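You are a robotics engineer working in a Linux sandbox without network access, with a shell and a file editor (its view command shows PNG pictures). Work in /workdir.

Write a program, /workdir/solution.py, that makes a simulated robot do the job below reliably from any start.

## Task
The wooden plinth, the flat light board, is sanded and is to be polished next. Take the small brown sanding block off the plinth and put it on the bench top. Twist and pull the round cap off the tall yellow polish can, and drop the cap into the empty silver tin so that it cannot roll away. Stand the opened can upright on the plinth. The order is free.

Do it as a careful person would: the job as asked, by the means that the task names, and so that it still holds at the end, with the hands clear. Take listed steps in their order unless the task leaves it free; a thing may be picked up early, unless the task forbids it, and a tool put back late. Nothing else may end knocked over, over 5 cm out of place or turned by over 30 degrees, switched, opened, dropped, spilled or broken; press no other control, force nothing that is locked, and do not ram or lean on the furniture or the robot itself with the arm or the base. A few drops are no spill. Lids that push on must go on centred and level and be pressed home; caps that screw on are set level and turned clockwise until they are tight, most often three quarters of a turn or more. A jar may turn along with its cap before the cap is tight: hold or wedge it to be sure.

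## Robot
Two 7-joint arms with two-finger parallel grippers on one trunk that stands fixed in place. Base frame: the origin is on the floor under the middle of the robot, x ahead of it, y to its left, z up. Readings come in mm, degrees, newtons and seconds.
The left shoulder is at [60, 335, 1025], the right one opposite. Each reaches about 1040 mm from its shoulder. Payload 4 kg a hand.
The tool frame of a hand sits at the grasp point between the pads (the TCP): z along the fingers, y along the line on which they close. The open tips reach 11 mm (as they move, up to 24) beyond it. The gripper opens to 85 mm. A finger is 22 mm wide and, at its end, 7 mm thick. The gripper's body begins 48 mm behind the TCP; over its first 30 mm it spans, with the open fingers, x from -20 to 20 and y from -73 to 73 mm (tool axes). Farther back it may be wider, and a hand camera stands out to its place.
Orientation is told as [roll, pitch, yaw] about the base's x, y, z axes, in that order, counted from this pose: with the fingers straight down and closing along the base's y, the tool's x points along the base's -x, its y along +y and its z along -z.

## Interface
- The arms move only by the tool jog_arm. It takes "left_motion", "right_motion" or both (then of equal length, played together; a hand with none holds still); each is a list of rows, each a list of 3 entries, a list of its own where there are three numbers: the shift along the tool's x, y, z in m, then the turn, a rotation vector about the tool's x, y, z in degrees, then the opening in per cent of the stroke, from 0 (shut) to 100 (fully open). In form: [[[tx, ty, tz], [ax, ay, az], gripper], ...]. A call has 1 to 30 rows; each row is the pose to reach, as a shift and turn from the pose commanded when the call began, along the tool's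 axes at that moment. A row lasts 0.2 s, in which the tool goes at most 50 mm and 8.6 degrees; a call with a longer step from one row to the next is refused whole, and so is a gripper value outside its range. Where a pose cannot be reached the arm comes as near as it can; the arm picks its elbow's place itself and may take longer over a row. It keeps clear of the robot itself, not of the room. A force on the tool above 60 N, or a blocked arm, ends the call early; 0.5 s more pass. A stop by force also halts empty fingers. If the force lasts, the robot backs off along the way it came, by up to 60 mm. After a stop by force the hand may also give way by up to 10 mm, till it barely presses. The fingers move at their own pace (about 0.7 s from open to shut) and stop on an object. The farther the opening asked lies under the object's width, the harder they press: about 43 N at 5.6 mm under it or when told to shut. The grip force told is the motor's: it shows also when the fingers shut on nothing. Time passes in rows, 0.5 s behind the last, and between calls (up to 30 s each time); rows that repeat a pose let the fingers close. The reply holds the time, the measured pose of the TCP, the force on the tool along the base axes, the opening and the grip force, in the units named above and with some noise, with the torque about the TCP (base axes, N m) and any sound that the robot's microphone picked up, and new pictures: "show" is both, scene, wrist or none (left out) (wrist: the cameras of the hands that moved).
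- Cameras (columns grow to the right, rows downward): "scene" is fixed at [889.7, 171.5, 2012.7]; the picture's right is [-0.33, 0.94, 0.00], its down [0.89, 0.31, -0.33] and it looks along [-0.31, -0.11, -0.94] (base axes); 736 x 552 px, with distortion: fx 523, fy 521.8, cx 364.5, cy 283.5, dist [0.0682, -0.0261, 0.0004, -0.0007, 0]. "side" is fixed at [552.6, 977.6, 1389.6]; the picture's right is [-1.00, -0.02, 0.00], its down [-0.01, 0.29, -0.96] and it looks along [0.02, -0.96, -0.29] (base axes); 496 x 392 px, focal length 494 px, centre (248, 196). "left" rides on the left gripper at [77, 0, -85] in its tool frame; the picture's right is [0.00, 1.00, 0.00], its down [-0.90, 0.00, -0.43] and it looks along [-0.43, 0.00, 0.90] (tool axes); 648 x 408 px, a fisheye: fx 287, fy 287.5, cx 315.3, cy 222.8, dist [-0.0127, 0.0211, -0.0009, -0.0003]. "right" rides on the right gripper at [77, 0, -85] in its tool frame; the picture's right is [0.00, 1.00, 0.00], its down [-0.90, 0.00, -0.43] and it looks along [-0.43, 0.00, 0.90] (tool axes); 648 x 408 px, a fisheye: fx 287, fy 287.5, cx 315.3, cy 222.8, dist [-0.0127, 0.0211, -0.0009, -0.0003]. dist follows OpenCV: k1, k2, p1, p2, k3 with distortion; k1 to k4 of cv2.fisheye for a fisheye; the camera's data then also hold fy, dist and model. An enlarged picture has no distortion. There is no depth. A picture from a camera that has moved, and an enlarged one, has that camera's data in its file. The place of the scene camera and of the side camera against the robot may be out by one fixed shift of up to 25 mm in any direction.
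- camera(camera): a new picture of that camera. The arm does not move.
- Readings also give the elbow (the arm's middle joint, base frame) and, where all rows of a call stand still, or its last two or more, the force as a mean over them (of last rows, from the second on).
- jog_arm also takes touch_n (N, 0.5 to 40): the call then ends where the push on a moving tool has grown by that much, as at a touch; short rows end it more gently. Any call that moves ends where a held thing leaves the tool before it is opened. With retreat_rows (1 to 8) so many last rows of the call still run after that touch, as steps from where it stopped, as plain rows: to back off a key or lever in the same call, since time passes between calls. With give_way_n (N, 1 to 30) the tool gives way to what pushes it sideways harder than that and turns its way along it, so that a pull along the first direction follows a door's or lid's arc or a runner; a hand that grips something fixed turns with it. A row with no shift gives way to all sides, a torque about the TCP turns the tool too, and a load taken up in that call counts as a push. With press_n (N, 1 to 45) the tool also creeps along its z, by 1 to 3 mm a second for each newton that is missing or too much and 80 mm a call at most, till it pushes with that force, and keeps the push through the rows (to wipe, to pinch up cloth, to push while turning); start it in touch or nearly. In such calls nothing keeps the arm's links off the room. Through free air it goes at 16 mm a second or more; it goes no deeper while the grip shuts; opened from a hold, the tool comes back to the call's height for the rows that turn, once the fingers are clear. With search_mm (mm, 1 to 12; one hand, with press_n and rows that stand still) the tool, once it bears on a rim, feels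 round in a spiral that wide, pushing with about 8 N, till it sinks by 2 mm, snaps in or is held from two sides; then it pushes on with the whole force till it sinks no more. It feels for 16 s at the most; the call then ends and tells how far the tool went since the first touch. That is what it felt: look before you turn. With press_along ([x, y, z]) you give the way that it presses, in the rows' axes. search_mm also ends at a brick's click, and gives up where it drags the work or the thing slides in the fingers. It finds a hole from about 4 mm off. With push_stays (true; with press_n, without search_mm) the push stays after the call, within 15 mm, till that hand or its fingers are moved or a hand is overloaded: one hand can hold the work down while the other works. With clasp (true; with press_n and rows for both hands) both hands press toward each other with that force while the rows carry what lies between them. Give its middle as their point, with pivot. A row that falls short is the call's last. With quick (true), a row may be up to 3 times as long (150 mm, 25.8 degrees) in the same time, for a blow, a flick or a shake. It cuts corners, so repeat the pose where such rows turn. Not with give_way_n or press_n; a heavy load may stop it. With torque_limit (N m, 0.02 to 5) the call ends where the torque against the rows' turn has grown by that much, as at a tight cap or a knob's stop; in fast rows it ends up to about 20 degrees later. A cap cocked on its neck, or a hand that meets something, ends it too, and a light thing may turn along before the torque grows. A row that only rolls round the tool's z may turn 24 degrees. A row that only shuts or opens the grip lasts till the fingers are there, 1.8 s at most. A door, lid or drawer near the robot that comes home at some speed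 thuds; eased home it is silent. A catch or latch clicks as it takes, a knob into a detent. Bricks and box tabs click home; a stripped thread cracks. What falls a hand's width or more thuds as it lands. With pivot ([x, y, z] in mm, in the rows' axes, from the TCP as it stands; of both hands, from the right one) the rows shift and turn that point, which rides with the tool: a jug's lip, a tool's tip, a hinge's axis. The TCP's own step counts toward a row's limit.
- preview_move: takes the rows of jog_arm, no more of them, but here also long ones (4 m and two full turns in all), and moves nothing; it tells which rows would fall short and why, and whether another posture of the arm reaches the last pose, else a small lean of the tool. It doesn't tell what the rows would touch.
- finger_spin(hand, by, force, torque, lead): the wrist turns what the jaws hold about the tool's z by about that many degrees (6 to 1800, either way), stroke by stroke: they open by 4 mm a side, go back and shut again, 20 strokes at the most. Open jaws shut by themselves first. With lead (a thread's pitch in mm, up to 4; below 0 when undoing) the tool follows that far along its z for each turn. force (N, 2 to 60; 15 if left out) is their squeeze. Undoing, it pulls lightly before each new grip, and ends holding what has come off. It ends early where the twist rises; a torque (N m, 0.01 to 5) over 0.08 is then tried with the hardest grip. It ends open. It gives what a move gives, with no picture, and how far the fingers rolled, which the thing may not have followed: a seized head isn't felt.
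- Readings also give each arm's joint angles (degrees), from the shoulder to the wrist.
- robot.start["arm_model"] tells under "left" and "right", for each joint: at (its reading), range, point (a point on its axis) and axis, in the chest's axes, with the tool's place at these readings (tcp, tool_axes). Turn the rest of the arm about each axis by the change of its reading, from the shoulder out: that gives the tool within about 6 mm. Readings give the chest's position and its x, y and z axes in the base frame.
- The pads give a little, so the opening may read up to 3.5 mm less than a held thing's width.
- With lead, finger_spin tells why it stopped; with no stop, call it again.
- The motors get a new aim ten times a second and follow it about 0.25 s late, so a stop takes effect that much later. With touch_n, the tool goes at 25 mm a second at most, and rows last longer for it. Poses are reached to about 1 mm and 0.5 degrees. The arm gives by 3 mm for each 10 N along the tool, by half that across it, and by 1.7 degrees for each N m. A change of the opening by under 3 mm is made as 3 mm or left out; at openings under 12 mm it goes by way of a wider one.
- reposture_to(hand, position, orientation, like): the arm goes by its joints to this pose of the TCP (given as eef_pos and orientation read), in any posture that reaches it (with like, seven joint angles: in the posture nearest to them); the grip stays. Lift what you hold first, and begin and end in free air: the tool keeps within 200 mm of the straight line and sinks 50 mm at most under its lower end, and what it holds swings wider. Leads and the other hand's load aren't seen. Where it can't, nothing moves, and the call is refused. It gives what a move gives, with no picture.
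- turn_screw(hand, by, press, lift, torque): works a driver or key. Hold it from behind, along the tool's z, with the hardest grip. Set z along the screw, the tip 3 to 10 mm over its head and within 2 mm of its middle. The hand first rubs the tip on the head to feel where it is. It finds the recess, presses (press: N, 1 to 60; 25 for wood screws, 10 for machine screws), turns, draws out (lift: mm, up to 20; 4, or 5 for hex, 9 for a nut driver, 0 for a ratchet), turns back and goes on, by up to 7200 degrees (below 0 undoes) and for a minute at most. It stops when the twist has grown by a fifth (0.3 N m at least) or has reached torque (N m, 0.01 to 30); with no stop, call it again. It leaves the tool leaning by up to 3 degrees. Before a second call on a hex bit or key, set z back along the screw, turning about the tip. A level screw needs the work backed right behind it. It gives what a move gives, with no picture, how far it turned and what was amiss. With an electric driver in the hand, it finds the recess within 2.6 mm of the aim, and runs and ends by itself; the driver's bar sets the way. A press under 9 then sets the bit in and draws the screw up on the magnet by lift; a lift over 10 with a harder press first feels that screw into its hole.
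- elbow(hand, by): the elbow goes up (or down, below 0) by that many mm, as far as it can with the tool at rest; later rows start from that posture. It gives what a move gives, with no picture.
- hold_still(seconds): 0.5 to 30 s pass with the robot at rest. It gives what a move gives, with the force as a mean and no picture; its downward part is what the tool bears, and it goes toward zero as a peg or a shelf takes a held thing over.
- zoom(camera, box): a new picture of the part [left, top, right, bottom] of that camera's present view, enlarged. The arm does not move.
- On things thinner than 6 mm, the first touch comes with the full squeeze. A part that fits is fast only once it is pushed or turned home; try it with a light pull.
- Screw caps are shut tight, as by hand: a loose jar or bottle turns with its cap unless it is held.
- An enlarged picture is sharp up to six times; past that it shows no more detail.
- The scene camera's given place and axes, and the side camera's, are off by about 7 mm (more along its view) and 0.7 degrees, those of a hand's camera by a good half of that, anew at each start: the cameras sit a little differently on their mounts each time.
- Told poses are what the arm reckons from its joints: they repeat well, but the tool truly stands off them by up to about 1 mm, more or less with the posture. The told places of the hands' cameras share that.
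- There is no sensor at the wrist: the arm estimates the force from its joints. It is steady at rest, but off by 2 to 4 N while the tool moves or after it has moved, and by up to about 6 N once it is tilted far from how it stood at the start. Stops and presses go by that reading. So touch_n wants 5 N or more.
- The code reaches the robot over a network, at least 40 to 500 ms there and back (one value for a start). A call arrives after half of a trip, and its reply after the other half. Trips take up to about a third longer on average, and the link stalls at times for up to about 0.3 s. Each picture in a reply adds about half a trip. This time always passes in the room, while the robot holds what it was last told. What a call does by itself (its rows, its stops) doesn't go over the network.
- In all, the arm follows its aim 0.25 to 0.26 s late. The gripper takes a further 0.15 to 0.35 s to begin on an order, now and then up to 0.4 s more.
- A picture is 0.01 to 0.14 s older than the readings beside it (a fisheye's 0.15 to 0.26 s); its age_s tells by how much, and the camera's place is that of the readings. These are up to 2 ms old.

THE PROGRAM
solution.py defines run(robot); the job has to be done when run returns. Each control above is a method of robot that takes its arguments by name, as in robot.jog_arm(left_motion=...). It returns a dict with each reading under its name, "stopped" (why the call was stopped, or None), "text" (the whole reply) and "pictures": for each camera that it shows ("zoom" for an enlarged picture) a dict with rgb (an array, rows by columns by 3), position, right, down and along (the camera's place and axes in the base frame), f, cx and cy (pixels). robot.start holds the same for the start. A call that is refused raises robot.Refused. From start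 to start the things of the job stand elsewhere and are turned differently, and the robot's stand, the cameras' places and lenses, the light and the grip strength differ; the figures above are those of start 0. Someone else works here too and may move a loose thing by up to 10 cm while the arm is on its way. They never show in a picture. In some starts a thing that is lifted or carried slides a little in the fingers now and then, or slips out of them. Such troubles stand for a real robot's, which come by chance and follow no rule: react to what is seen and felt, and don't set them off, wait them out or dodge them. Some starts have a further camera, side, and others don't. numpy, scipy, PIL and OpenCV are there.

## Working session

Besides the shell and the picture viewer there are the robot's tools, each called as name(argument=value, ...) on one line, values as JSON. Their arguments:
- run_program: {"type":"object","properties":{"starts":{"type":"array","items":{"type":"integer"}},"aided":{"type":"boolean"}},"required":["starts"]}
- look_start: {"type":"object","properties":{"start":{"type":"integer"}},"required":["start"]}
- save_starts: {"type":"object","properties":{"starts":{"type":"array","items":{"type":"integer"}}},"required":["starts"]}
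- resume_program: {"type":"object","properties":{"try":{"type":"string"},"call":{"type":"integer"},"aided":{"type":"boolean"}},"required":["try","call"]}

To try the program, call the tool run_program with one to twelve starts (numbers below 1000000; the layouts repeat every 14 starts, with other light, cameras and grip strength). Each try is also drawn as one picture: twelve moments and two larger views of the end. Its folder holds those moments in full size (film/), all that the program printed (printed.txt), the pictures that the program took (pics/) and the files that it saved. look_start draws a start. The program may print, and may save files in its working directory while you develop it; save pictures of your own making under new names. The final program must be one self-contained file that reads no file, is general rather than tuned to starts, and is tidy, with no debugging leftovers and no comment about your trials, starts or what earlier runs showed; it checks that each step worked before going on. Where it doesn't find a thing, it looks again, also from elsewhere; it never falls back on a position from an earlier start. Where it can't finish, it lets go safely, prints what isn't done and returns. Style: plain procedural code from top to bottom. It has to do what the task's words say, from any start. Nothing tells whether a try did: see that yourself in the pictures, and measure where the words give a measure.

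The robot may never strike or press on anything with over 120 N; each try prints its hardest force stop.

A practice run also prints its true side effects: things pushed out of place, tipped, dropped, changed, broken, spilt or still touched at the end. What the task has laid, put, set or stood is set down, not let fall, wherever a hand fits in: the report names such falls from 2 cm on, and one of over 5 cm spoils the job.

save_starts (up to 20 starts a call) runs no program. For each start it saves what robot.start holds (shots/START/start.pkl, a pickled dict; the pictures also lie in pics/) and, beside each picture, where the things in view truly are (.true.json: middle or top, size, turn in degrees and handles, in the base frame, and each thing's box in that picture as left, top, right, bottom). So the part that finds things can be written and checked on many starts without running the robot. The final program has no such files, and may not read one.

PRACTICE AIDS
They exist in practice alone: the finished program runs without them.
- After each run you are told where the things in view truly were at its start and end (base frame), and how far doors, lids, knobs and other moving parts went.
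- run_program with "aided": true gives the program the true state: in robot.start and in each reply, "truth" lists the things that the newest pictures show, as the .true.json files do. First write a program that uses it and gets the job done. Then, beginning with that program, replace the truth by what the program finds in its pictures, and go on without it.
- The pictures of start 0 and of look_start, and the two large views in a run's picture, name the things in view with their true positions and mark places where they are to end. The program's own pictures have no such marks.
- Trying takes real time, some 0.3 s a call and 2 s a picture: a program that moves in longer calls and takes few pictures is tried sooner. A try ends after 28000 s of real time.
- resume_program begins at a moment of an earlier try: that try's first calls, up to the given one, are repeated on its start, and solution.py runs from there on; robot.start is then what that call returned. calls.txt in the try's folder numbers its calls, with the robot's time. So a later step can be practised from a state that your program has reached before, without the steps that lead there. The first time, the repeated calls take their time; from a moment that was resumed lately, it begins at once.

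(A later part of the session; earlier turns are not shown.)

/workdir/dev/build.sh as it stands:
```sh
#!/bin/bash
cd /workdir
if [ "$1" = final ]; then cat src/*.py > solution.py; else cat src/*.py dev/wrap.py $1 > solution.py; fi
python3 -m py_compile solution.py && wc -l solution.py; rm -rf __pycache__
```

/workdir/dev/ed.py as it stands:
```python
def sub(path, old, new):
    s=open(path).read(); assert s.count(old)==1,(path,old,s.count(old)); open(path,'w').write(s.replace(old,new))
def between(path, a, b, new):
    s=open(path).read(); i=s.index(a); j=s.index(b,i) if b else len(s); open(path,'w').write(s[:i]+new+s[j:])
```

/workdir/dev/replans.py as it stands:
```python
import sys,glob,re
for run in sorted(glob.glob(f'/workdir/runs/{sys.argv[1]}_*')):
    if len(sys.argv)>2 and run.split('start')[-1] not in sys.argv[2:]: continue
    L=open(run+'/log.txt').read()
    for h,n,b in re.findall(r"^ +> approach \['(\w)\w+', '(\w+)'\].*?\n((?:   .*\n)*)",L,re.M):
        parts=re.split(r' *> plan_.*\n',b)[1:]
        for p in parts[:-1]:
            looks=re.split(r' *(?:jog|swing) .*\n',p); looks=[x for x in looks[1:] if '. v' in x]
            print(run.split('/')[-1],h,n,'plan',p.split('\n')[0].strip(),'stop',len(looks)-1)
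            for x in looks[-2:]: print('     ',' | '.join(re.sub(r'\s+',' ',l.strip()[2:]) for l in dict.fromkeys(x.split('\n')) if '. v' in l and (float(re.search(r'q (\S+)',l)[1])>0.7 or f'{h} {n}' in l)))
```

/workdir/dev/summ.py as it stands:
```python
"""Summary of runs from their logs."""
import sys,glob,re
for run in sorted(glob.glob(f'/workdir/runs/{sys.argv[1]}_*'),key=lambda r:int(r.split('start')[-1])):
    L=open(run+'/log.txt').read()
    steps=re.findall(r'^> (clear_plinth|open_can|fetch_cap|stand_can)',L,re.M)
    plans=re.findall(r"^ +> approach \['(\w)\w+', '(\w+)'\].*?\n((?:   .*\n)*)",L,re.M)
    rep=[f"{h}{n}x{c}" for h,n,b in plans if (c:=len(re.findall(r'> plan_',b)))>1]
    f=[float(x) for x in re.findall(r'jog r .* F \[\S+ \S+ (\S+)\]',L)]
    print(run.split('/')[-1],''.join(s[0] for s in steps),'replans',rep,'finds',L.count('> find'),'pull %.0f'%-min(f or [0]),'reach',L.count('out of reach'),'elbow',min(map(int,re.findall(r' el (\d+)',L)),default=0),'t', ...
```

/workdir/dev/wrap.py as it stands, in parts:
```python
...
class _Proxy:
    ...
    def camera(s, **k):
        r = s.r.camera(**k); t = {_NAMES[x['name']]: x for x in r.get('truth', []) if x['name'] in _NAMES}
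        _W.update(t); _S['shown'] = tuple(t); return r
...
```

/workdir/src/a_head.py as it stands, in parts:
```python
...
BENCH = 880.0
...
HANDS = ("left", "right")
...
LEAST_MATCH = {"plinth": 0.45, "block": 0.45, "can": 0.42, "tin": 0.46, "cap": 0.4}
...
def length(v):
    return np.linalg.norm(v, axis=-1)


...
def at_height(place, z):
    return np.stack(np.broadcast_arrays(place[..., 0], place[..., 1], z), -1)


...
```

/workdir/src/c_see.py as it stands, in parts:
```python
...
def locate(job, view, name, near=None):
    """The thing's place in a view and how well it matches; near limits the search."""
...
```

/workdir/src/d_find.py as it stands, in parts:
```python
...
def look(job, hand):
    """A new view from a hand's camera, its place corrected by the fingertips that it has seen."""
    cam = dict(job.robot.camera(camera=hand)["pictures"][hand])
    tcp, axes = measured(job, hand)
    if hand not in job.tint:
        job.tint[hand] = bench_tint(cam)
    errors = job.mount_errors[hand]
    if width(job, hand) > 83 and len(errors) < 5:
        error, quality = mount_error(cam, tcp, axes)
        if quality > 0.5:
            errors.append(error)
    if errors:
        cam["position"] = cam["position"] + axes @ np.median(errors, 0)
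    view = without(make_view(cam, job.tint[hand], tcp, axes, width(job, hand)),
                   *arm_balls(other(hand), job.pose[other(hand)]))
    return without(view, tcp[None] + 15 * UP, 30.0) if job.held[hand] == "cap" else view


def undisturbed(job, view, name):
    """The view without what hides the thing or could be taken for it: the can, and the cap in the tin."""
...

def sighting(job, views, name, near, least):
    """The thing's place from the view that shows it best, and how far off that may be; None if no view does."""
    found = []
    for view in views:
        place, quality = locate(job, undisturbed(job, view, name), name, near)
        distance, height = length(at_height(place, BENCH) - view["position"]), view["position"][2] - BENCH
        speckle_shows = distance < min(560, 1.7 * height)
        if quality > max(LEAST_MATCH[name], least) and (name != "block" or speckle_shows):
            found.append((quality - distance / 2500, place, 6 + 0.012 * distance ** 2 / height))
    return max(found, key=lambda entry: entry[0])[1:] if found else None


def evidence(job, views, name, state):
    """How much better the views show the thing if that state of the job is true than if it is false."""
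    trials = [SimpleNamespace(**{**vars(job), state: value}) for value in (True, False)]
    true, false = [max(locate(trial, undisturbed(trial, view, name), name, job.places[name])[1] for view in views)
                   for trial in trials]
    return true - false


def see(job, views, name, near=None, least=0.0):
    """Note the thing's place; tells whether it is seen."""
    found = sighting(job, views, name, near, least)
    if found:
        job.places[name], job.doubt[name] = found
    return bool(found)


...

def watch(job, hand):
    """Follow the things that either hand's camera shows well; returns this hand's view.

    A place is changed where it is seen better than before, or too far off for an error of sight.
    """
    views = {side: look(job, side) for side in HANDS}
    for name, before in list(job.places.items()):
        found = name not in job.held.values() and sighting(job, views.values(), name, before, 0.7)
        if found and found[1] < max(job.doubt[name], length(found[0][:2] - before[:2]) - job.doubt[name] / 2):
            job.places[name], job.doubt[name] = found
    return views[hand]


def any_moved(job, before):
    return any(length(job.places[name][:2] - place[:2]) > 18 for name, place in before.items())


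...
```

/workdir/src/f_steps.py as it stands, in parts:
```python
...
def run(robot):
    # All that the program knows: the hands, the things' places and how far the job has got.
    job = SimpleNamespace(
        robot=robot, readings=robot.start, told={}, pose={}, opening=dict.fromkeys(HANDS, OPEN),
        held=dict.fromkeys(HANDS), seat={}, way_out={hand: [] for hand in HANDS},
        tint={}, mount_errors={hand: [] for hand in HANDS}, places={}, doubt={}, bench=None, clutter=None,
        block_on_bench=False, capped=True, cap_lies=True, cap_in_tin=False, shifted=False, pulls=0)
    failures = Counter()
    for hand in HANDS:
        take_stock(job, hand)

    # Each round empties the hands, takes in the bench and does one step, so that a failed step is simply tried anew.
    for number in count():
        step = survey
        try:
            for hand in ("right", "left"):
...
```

View /workdir/view/a.png

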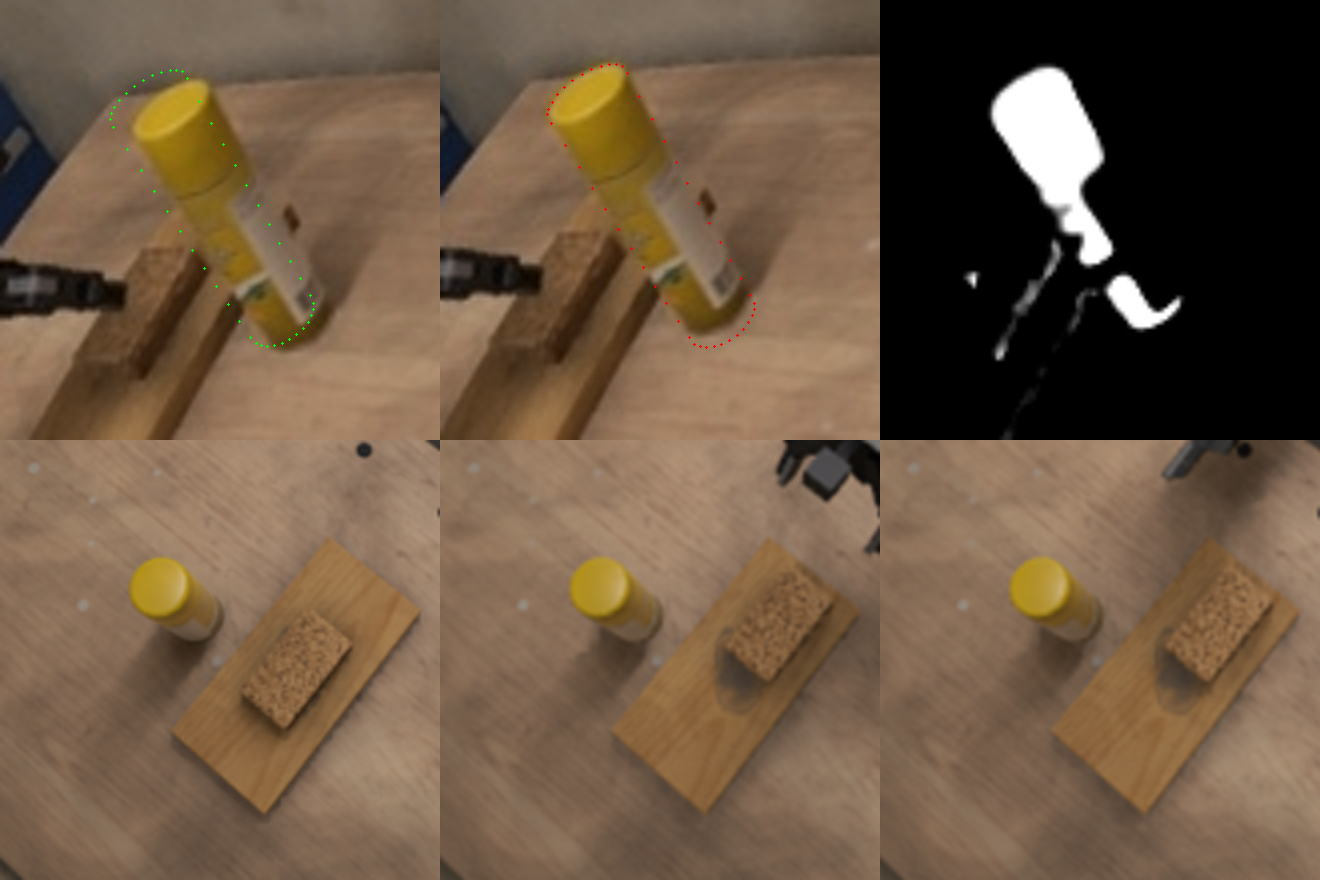

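```bash
cd /workdir; python3 - <<'EOF'
import sys; sys.path.insert(0,'dev')
from ed import *
p='src/d_find.py'
sub(p,'''cam = dict(job.robot.camera(camera=hand)["pictures"][hand])''','''cam = dict(job.robot.camera(camera=hand)["pictures"][hand], hand=hand)''')
between(p,'def sighting(','def evidence(','''def sighting(job, views, name, near, least):
    """What the view that shows the thing best tells, or None if no view shows it.

    That is the thing's place, how far off this may be, and how far it lies from that camera's last sighting.
    """
    found = []
    for view in views:
        place, quality = locate(job, undisturbed(job, view, name), name, near)
        distance, height = length(at_height(place, BENCH) - view["position"]), view["position"][2] - BENCH
        speckle_shows = distance < min(560, 1.7 * height)
        if quality > max(LEAST_MATCH[name], least) and (name != "block" or speckle_shows):
            jump = length(place[:2] - job.last_seen.get((view["hand"], name), np.inf))
            job.last_seen[view["hand"], name] = place[:2]
            found.append((quality - distance / 2500, place, 6 + 0.012 * distance ** 2 / height, jump))
    return max(found, key=lambda entry: entry[0])[1:] if found else None


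''')
sub(p,'''    if found:
        job.places[name], job.doubt[name] = found
    return bool(found)''','''    if found:
        job.places[name], job.doubt[name], _ = found
    return bool(found)''')
between(p,'def watch(','def any_moved(','''def watch(job, hand):
    """Follow the things that either hand's camera shows well; returns this hand's view.

    A place is changed where it is seen better than before, or where it has jumped too far for an error of sight.
    """
    views = {side: look(job, side) for side in HANDS}
    for name, before in list(job.places.items()):
        found = name not in job.held.values() and sighting(job, views.values(), name, before, 0.7)
        if found:
            place, doubt, jump = found
            if doubt < max(job.doubt[name], min(jump, length(place[:2] - before[:2])) - job.doubt[name] / 2):
                job.places[name], job.doubt[name] = place, doubt
    return views[hand]


''')
sub('src/f_steps.py','''        tint={}, mount_errors={hand: [] for hand in HANDS}, places={}, doubt={}, bench=None, clutter=None,
''','''        tint={}, mount_errors={hand: [] for hand in HANDS},
        places={}, doubt={}, last_seen={}, bench=None, clutter=None,
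''')
sub('dev/lib.py','doubt={},','doubt={},last_seen={},')
EOF
dev/build.sh; awk 'length>120{print FILENAME": "FNR": "length}' src/*.py
```

```text
1201 solution.py
```

run_program(starts=[1009,100,102,108,113,127], aided=true)

```text
start 1009: the program ran to its end; ended at 396 s after 211 calls; force stops 0; side effects: none; picture: runs/017_start1009/film.png
truly, at the start (base frame, mm): small sanding block middle [820.0, 231.0, 920.0], turned 180.0 degrees; side bench top top [838.0, -320.0, 880.0], turned -90.0 degrees; furniture polish can middle [845.0, 106.0, 977.0], turned -114.0 degrees; lid middle [845.0, 106.0, 1070.0], turned -114.0 degrees; quench tin middle [669.0, -223.0, 937.0], turned 178.0 degrees; wooden plinth middle [820.0, 231.0, 892.0], turned 180.0 degrees; vice screw bar middle [458.0, 420.0, 926.0], turned to -0.0 degrees (shut 0.0, open 200.0); vice jaw middle [533.0, 420.0, 950.0], slid to -0.0 (shut 0.0, open 80.0)
truly, at the end (base frame, mm): small sanding block middle [709.0, 70.0, 895.0], turned -180.0 degrees; side bench top top [838.0, -320.0, 880.0], turned -90.0 degrees; furniture polish can middle [825.0, 233.0, 1002.0], turned -80.0 degrees; lid middle [671.0, -240.0, 910.0], turned -95.0 degrees; quench tin middle [669.0, -223.0, 937.0], turned 178.0 degrees; wooden plinth middle [820.0, 231.0, 892.0], turned 180.0 degrees; vice jaw middle [533.0, 420.0, 950.0], slid to -0.0 (shut 0.0, open 80.0); vice screw bar middle [458.0, 420.0, 926.0], turned to -0.0 degrees (shut 0.0, open 200.0); water jug middle [678.0, -429.0, 985.0], turned -150.0 degrees
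truly, parts that move: vice screw bar turns from 0 (shut) to 200 (open) degrees: -0 at the start, -0 to -0 on the way, -0 at the end; vice jaw slides from 0 (shut) to 80 (open) mm: -0 at the start, -0 to -0 on the way, -0 at the end
Done: the block is on the bench top
Done: the cap is off the can
Done: the cap is in the tin
Done: the can stands on the plinth

start 100: the program ran to its end; ended at 274 s after 191 calls; force stops 0; side effects: none; picture: runs/017_start100/film.png
truly, at the start (base frame, mm): small sanding block middle [820.0, -6.0, 920.0], turned 180.0 degrees; side bench top top [838.0, -320.0, 880.0], turned -90.0 degrees; furniture polish can middle [835.0, -230.0, 977.0], turned -74.0 degrees; lid middle [835.0, -230.0, 1070.0], turned -74.0 degrees; quench tin middle [636.0, -491.0, 937.0], turned 14.0 degrees; wooden plinth middle [820.0, -6.0, 892.0], turned 180.0 degrees; vice jaw middle [533.0, 420.0, 950.0], slid to -0.0 (shut 0.0, open 80.0); vice screw bar middle [458.0, 420.0, 926.0], turned to -0.0 degrees (shut 0.0, open 200.0)
truly, at the end (base frame, mm): small sanding block middle [935.0, 156.0, 895.0], turned -180.0 degrees; side bench top top [838.0, -320.0, 880.0], turned -90.0 degrees; furniture polish can middle [817.0, -8.0, 1002.0], turned -66.0 degrees; lid middle [649.0, -482.0, 910.0], turned -21.0 degrees; quench tin middle [636.0, -491.0, 937.0], turned 14.0 degrees; wooden plinth middle [820.0, -6.0, 892.0], turned 180.0 degrees; vice jaw middle [533.0, 420.0, 950.0], slid to -0.0 (shut 0.0, open 80.0); vice screw bar middle [458.0, 420.0, 926.0], turned to -0.0 degrees (shut 0.0, open 200.0)
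truly, parts that move: vice jaw slides from 0 (shut) to 80 (open) mm: -0 at the start, -0 to -0 on the way, -0 at the end; vice screw bar turns from 0 (shut) to 200 (open) degrees: -0 at the start, -0 to -0 on the way, -0 at the end; bench grinder switch turns from -7 (shut) to 7 (open) degrees: -7 at the start, -7 to -7 on the way, -7 at the end; bench grinder wheels turns from 0 (shut) to 180 (open) degrees: 0 at the start, 0 to 0 on the way, 0 at the end
Done: the block is on the bench top
Done: the cap is off the can
Done: the cap is in the tin
Done: the can stands on the plinth

start 102: the program ran to its end; ended at 316 s after 194 calls; force stops 0; side effects: none; picture: runs/017_start102/film.png
truly, at the start (base frame, mm): small sanding block middle [770.0, 214.0, 920.0], turned 180.0 degrees; side bench top top [788.0, -320.0, 880.0], turned -90.0 degrees; furniture polish can middle [742.0, 56.0, 977.0], turned 13.0 degrees; lid middle [742.0, 56.0, 1070.0], turned 13.0 degrees; quench tin middle [617.0, -252.0, 937.0], turned 53.0 degrees; wooden plinth middle [770.0, 214.0, 892.0], turned 180.0 degrees; vice screw bar middle [408.0, 420.0, 926.0], turned to -0.0 degrees (shut 0.0, open 200.0); vice jaw middle [483.0, 420.0, 950.0], slid to -0.0 (shut 0.0, open 80.0)
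truly, at the end (base frame, mm): small sanding block middle [560.0, 187.0, 895.0], turned 132.0 degrees; side bench top top [788.0, -320.0, 880.0], turned -90.0 degrees; furniture polish can middle [773.0, 216.0, 1002.0], turned 27.0 degrees; lid middle [623.0, -242.0, 910.0], turned 14.0 degrees; quench tin middle [617.0, -252.0, 937.0], turned 53.0 degrees; wooden plinth middle [770.0, 214.0, 892.0], turned 180.0 degrees; vice jaw middle [483.0, 420.0, 950.0], slid to -0.0 (shut 0.0, open 80.0); vice screw bar middle [408.0, 420.0, 926.0], turned to -0.0 degrees (shut 0.0, open 200.0); water jug middle [628.0, -446.0, 985.0], turned -150.0 degrees
truly, parts that move: vice screw bar turns from 0 (shut) to 200 (open) degrees: -0 at the start, -0 to -0 on the way, -0 at the end; vice jaw slides from 0 (shut) to 80 (open) mm: -0 at the start, -0 to -0 on the way, -0 at the end
Done: the block is on the bench top
Done: the cap is off the can
Done: the cap is in the tin
Done: the can stands on the plinth

start 108: the program ran to its end; ended at 282 s after 184 calls; force stops 0; side effects: none; picture: runs/017_start108/film.png
truly, at the start (base frame, mm): small sanding block middle [820.0, 2.0, 920.0], turned 180.0 degrees; side bench top top [838.0, -370.0, 880.0], turned -90.0 degrees; furniture polish can middle [755.0, -160.0, 977.0], turned -115.0 degrees; lid middle [755.0, -160.0, 1070.0], turned -115.0 degrees; quench tin middle [783.0, -271.0, 937.0], turned -173.0 degrees; wooden plinth middle [820.0, 2.0, 892.0], turned 180.0 degrees; vice jaw middle [533.0, 370.0, 950.0], slid to -0.0 (shut 0.0, open 80.0); vice screw bar middle [458.0, 370.0, 926.0], turned to -0.0 degrees (shut 0.0, open 200.0)
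truly, at the end (base frame, mm): small sanding block middle [711.0, 161.0, 895.0], turned -179.0 degrees; side bench top top [838.0, -370.0, 880.0], turned -90.0 degrees; furniture polish can middle [818.0, 1.0, 1002.0], turned -96.0 degrees; lid middle [784.0, -272.0, 910.0], turned -13.0 degrees; quench tin middle [783.0, -271.0, 937.0], turned -173.0 degrees; wooden plinth middle [820.0, 2.0, 892.0], turned 180.0 degrees; vice jaw middle [533.0, 370.0, 950.0], slid to -0.0 (shut 0.0, open 80.0); vice screw bar middle [458.0, 370.0, 926.0], turned to -0.0 degrees (shut 0.0, open 200.0)
truly, parts that move: vice jaw slides from 0 (shut) to 80 (open) mm: -0 at the start, -0 to -0 on the way, -0 at the end; vice screw bar turns from 0 (shut) to 200 (open) degrees: -0 at the start, -0 to -0 on the way, -0 at the end; bench grinder wheels turns from 0 (shut) to 180 (open) degrees: 0 at the start, 0 to 0 on the way, 0 at the end; bench grinder switch turns from -7 (shut) to 7 (open) degrees: -7 at the start, -7 to -7 on the way, -7 at the end
Done: the block is on the bench top
Done: the cap is off the can
Done: the cap is in the tin
Done: the can stands on the plinth

start 113: the program ran to its end; ended at 373 s after 213 calls; force stops 0; side effects: none; picture: runs/017_start113/film.png
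truly, at the start (base frame, mm): small sanding block middle [820.0, 231.0, 920.0], turned -180.0 degrees; side bench top top [838.0, -320.0, 880.0], turned -90.0 degrees; furniture polish can middle [845.0, 106.0, 977.0], turned -114.0 degrees; lid middle [845.0, 106.0, 1070.0], turned -114.0 degrees; quench tin middle [669.0, -223.0, 937.0], turned 178.0 degrees; wooden plinth middle [820.0, 231.0, 892.0], turned -180.0 degrees; vice screw bar middle [458.0, 420.0, 926.0], turned to -0.0 degrees (shut 0.0, open 200.0); vice jaw middle [533.0, 420.0, 950.0], slid to -0.0 (shut 0.0, open 80.0)
truly, at the end (base frame, mm): small sanding block middle [709.0, 79.0, 895.0], turned -180.0 degrees; side bench top top [838.0, -320.0, 880.0], turned -90.0 degrees; furniture polish can middle [819.0, 227.0, 1002.0], turned -76.0 degrees; lid middle [680.0, -217.0, 910.0], turned -101.0 degrees; quench tin middle [669.0, -223.0, 937.0], turned 178.0 degrees; wooden plinth middle [820.0, 231.0, 892.0], turned -180.0 degrees; vice jaw middle [533.0, 420.0, 950.0], slid to -0.0 (shut 0.0, open 80.0); vice screw bar middle [458.0, 420.0, 926.0], turned to -0.0 degrees (shut 0.0, open 200.0); water jug middle [678.0, -429.0, 985.0], turned -150.0 degrees
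truly, parts that move: vice screw bar turns from 0 (shut) to 200 (open) degrees: -0 at the start, -0 to -0 on the way, -0 at the end; vice jaw slides from 0 (shut) to 80 (open) mm: -0 at the start, -0 to -0 on the way, -0 at the end
Done: the block is on the bench top
Done: the cap is off the can
Done: the cap is in the tin
Done: the can stands on the plinth

start 127: the program ran to its end; ended at 356 s after 208 calls; force stops 0; side effects: none; picture: runs/017_start127/film.png
truly, at the start (base frame, mm): small sanding block middle [820.0, 231.0, 920.0], turned 180.0 degrees; side bench top top [838.0, -320.0, 880.0], turned -90.0 degrees; furniture polish can middle [845.0, 106.0, 977.0], turned -114.0 degrees; lid middle [845.0, 106.0, 1070.0], turned -114.0 degrees; quench tin middle [669.0, -223.0, 937.0], turned 178.0 degrees; wooden plinth middle [820.0, 231.0, 892.0], turned 180.0 degrees; vice screw bar middle [458.0, 420.0, 926.0], turned to -0.0 degrees (shut 0.0, open 200.0); vice jaw middle [533.0, 420.0, 950.0], slid to -0.0 (shut 0.0, open 80.0)
truly, at the end (base frame, mm): small sanding block middle [708.0, 76.0, 895.0], turned -180.0 degrees; side bench top top [838.0, -320.0, 880.0], turned -90.0 degrees; furniture polish can middle [821.0, 230.0, 1002.0], turned -90.0 degrees; lid middle [668.0, -212.0, 910.0], turned -105.0 degrees; quench tin middle [669.0, -223.0, 937.0], turned 178.0 degrees; wooden plinth middle [820.0, 231.0, 892.0], turned 180.0 degrees; vice jaw middle [533.0, 420.0, 950.0], slid to -0.0 (shut 0.0, open 80.0); vice screw bar middle [458.0, 420.0, 926.0], turned to -0.0 degrees (shut 0.0, open 200.0); water jug middle [678.0, -429.0, 985.0], turned -150.0 degrees
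truly, parts that move: vice screw bar turns from 0 (shut) to 200 (open) degrees: -0 at the start, -0 to -0 on the way, -0 at the end; vice jaw slides from 0 (shut) to 80 (open) mm: -0 at the start, -0 to -0 on the way, -0 at the end
Done: the block is on the bench top
Done: the cap is off the can
Done: the cap is in the tin
Done: the can stands on the plinth
```

```bash
cd /workdir; python3 dev/summ.py 017; python3 dev/replans.py 017 | cut -c1-170 | head -50
```

```text
017_start100 coos replans ['lcanx2', 'lcanx2'] finds 2 pull 8 reach 0 elbow 1182 t 273.5 | 
017_start102 coos replans ['lcanx2'] finds 2 pull 17 reach 0 elbow 1306 t 315.8 | 
017_start108 coos replans [] finds 2 pull 9 reach 0 elbow 1257 t 281.8 | 
017_start113 coos replans [] finds 2 pull 19 reach 0 elbow 1272 t 372.2 | 
017_start127 coos replans [] finds 2 pull 14 reach 0 elbow 1267 t 354.8 | 
017_start1009 coos replans ['rcanx2'] finds 2 pull 17 reach 0 elbow 1270 t 394.4 | 
017_start100 l can plan = [ 837.7 -220.7  950.   -30.5   15. ] stop 0
      v18r plinth [819. 5.2 0. ] q 0.95 err [-1. 11.2 0. ] | v17l can [ 835.3 -231.8 0. ] q 0.85 err [ 0.3 -1.8 0. ] | v18r can [ 837.2 -220.7 0. ] q 0.92 err [2.2 9.3 0.
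017_start100 l can plan = [ 635.3 -208.7  950.   -43.4   15. ] stop 0
      v31l plinth [822.2 -10.8 0. ] q 0.71 err [ 2.2 -4.8 0. ] | v32r plinth [819.2 4.7 0.7] q 0.77 err [-0.8 10.7 0.7] | v31l can [ 635.3 -220.2 0. ] q 0.84 err [ 0.3 -2
017_start1009 r can plan = [ 604.   -80.  1072.   -44.9   50. ] stop 0
      v40r plinth [807.5 221.2 -0.7] q 0.77 err [-12.5 -9.8 -0.7] | v40r block [701.1 62.7 -2.4] q 0.78 err [-7.9 -7.3 -2.4] | v40r can [598.6 -81.6 0. ] q 0.78 err [-4.4
017_start102 l can plan = [588.7 -67.7 950.  -57.3  15. ] stop 0
      v57r plinth [775. 229.5 0. ] q 0.94 err [ 5. 15.5 0. ] | v56l can [589.3 -80.8 0. ] q 0.61 err [ 2.3 -1.8 0. ] | v57r can [588.7 -67.2 0. ] q 0.80 err [ 1.7 11.8 0.
```

```bash
cd /workdir; dev/build.sh final; cp solution.py dev/final_v2.py; grep -c "open(\|pickle\|truth\|_log" solution.py; awk 'length>120' solution.py | wc -l; tail -42 solution.py
```

```text
1132 solution.py
0
0
    due = {clear_plinth: not job.block_on_bench, open_can: job.capped,
           fetch_cap: not job.capped and not job.cap_in_tin,
           stand_can: job.block_on_bench and not job.capped and not can_on_plinth(job)}
    return [step for step in due if due[step]]


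def run(robot):
    # All that the program knows: the hands, the things' places and how far the job has got.
    job = SimpleNamespace(
        robot=robot, readings=robot.start, told={}, pose={}, opening=dict.fromkeys(HANDS, OPEN),
        held=dict.fromkeys(HANDS), seat={}, way_out={hand: [] for hand in HANDS},
        tint={}, mount_errors={hand: [] for hand in HANDS},
        places={}, doubt={}, last_seen={}, bench=None, clutter=None,
        block_on_bench=False, capped=True, cap_lies=True, cap_in_tin=False, shifted=False, pulls=0)
    failures = Counter()
    for hand in HANDS:
        take_stock(job, hand)

    # Each round empties the hands, takes in the bench and does one step, so that a failed step is simply tried anew.
    for number in count():
        step = survey
        try:
            for hand in ("right", "left"):
                let_go(job, hand)
            survey(job)
            step = min(steps_due(job), key=failures.__getitem__, default=None)
            if step is None or failures[step] >= MOST_FAILURES or number >= MOST_ROUNDS:
                break
            step(job)
        except (Trouble, robot.Refused) as trouble:
            print(f"{step.__name__}: {trouble}")
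            failures[step] += 1
            if failures[survey] >= MOST_FAILURES:
                break
    for hand in ("right", "left"):
        with suppress(Trouble, robot.Refused):
            let_go(job, hand)

    goals = {"the block is on the bench top": job.block_on_bench, "the cap is off the can": not job.capped,
             "the cap is in the tin": job.cap_in_tin, "the can stands on the plinth": can_on_plinth(job)}
    for goal, met in goals.items():
        print("Done:" if met else "NOT done:", goal)
```

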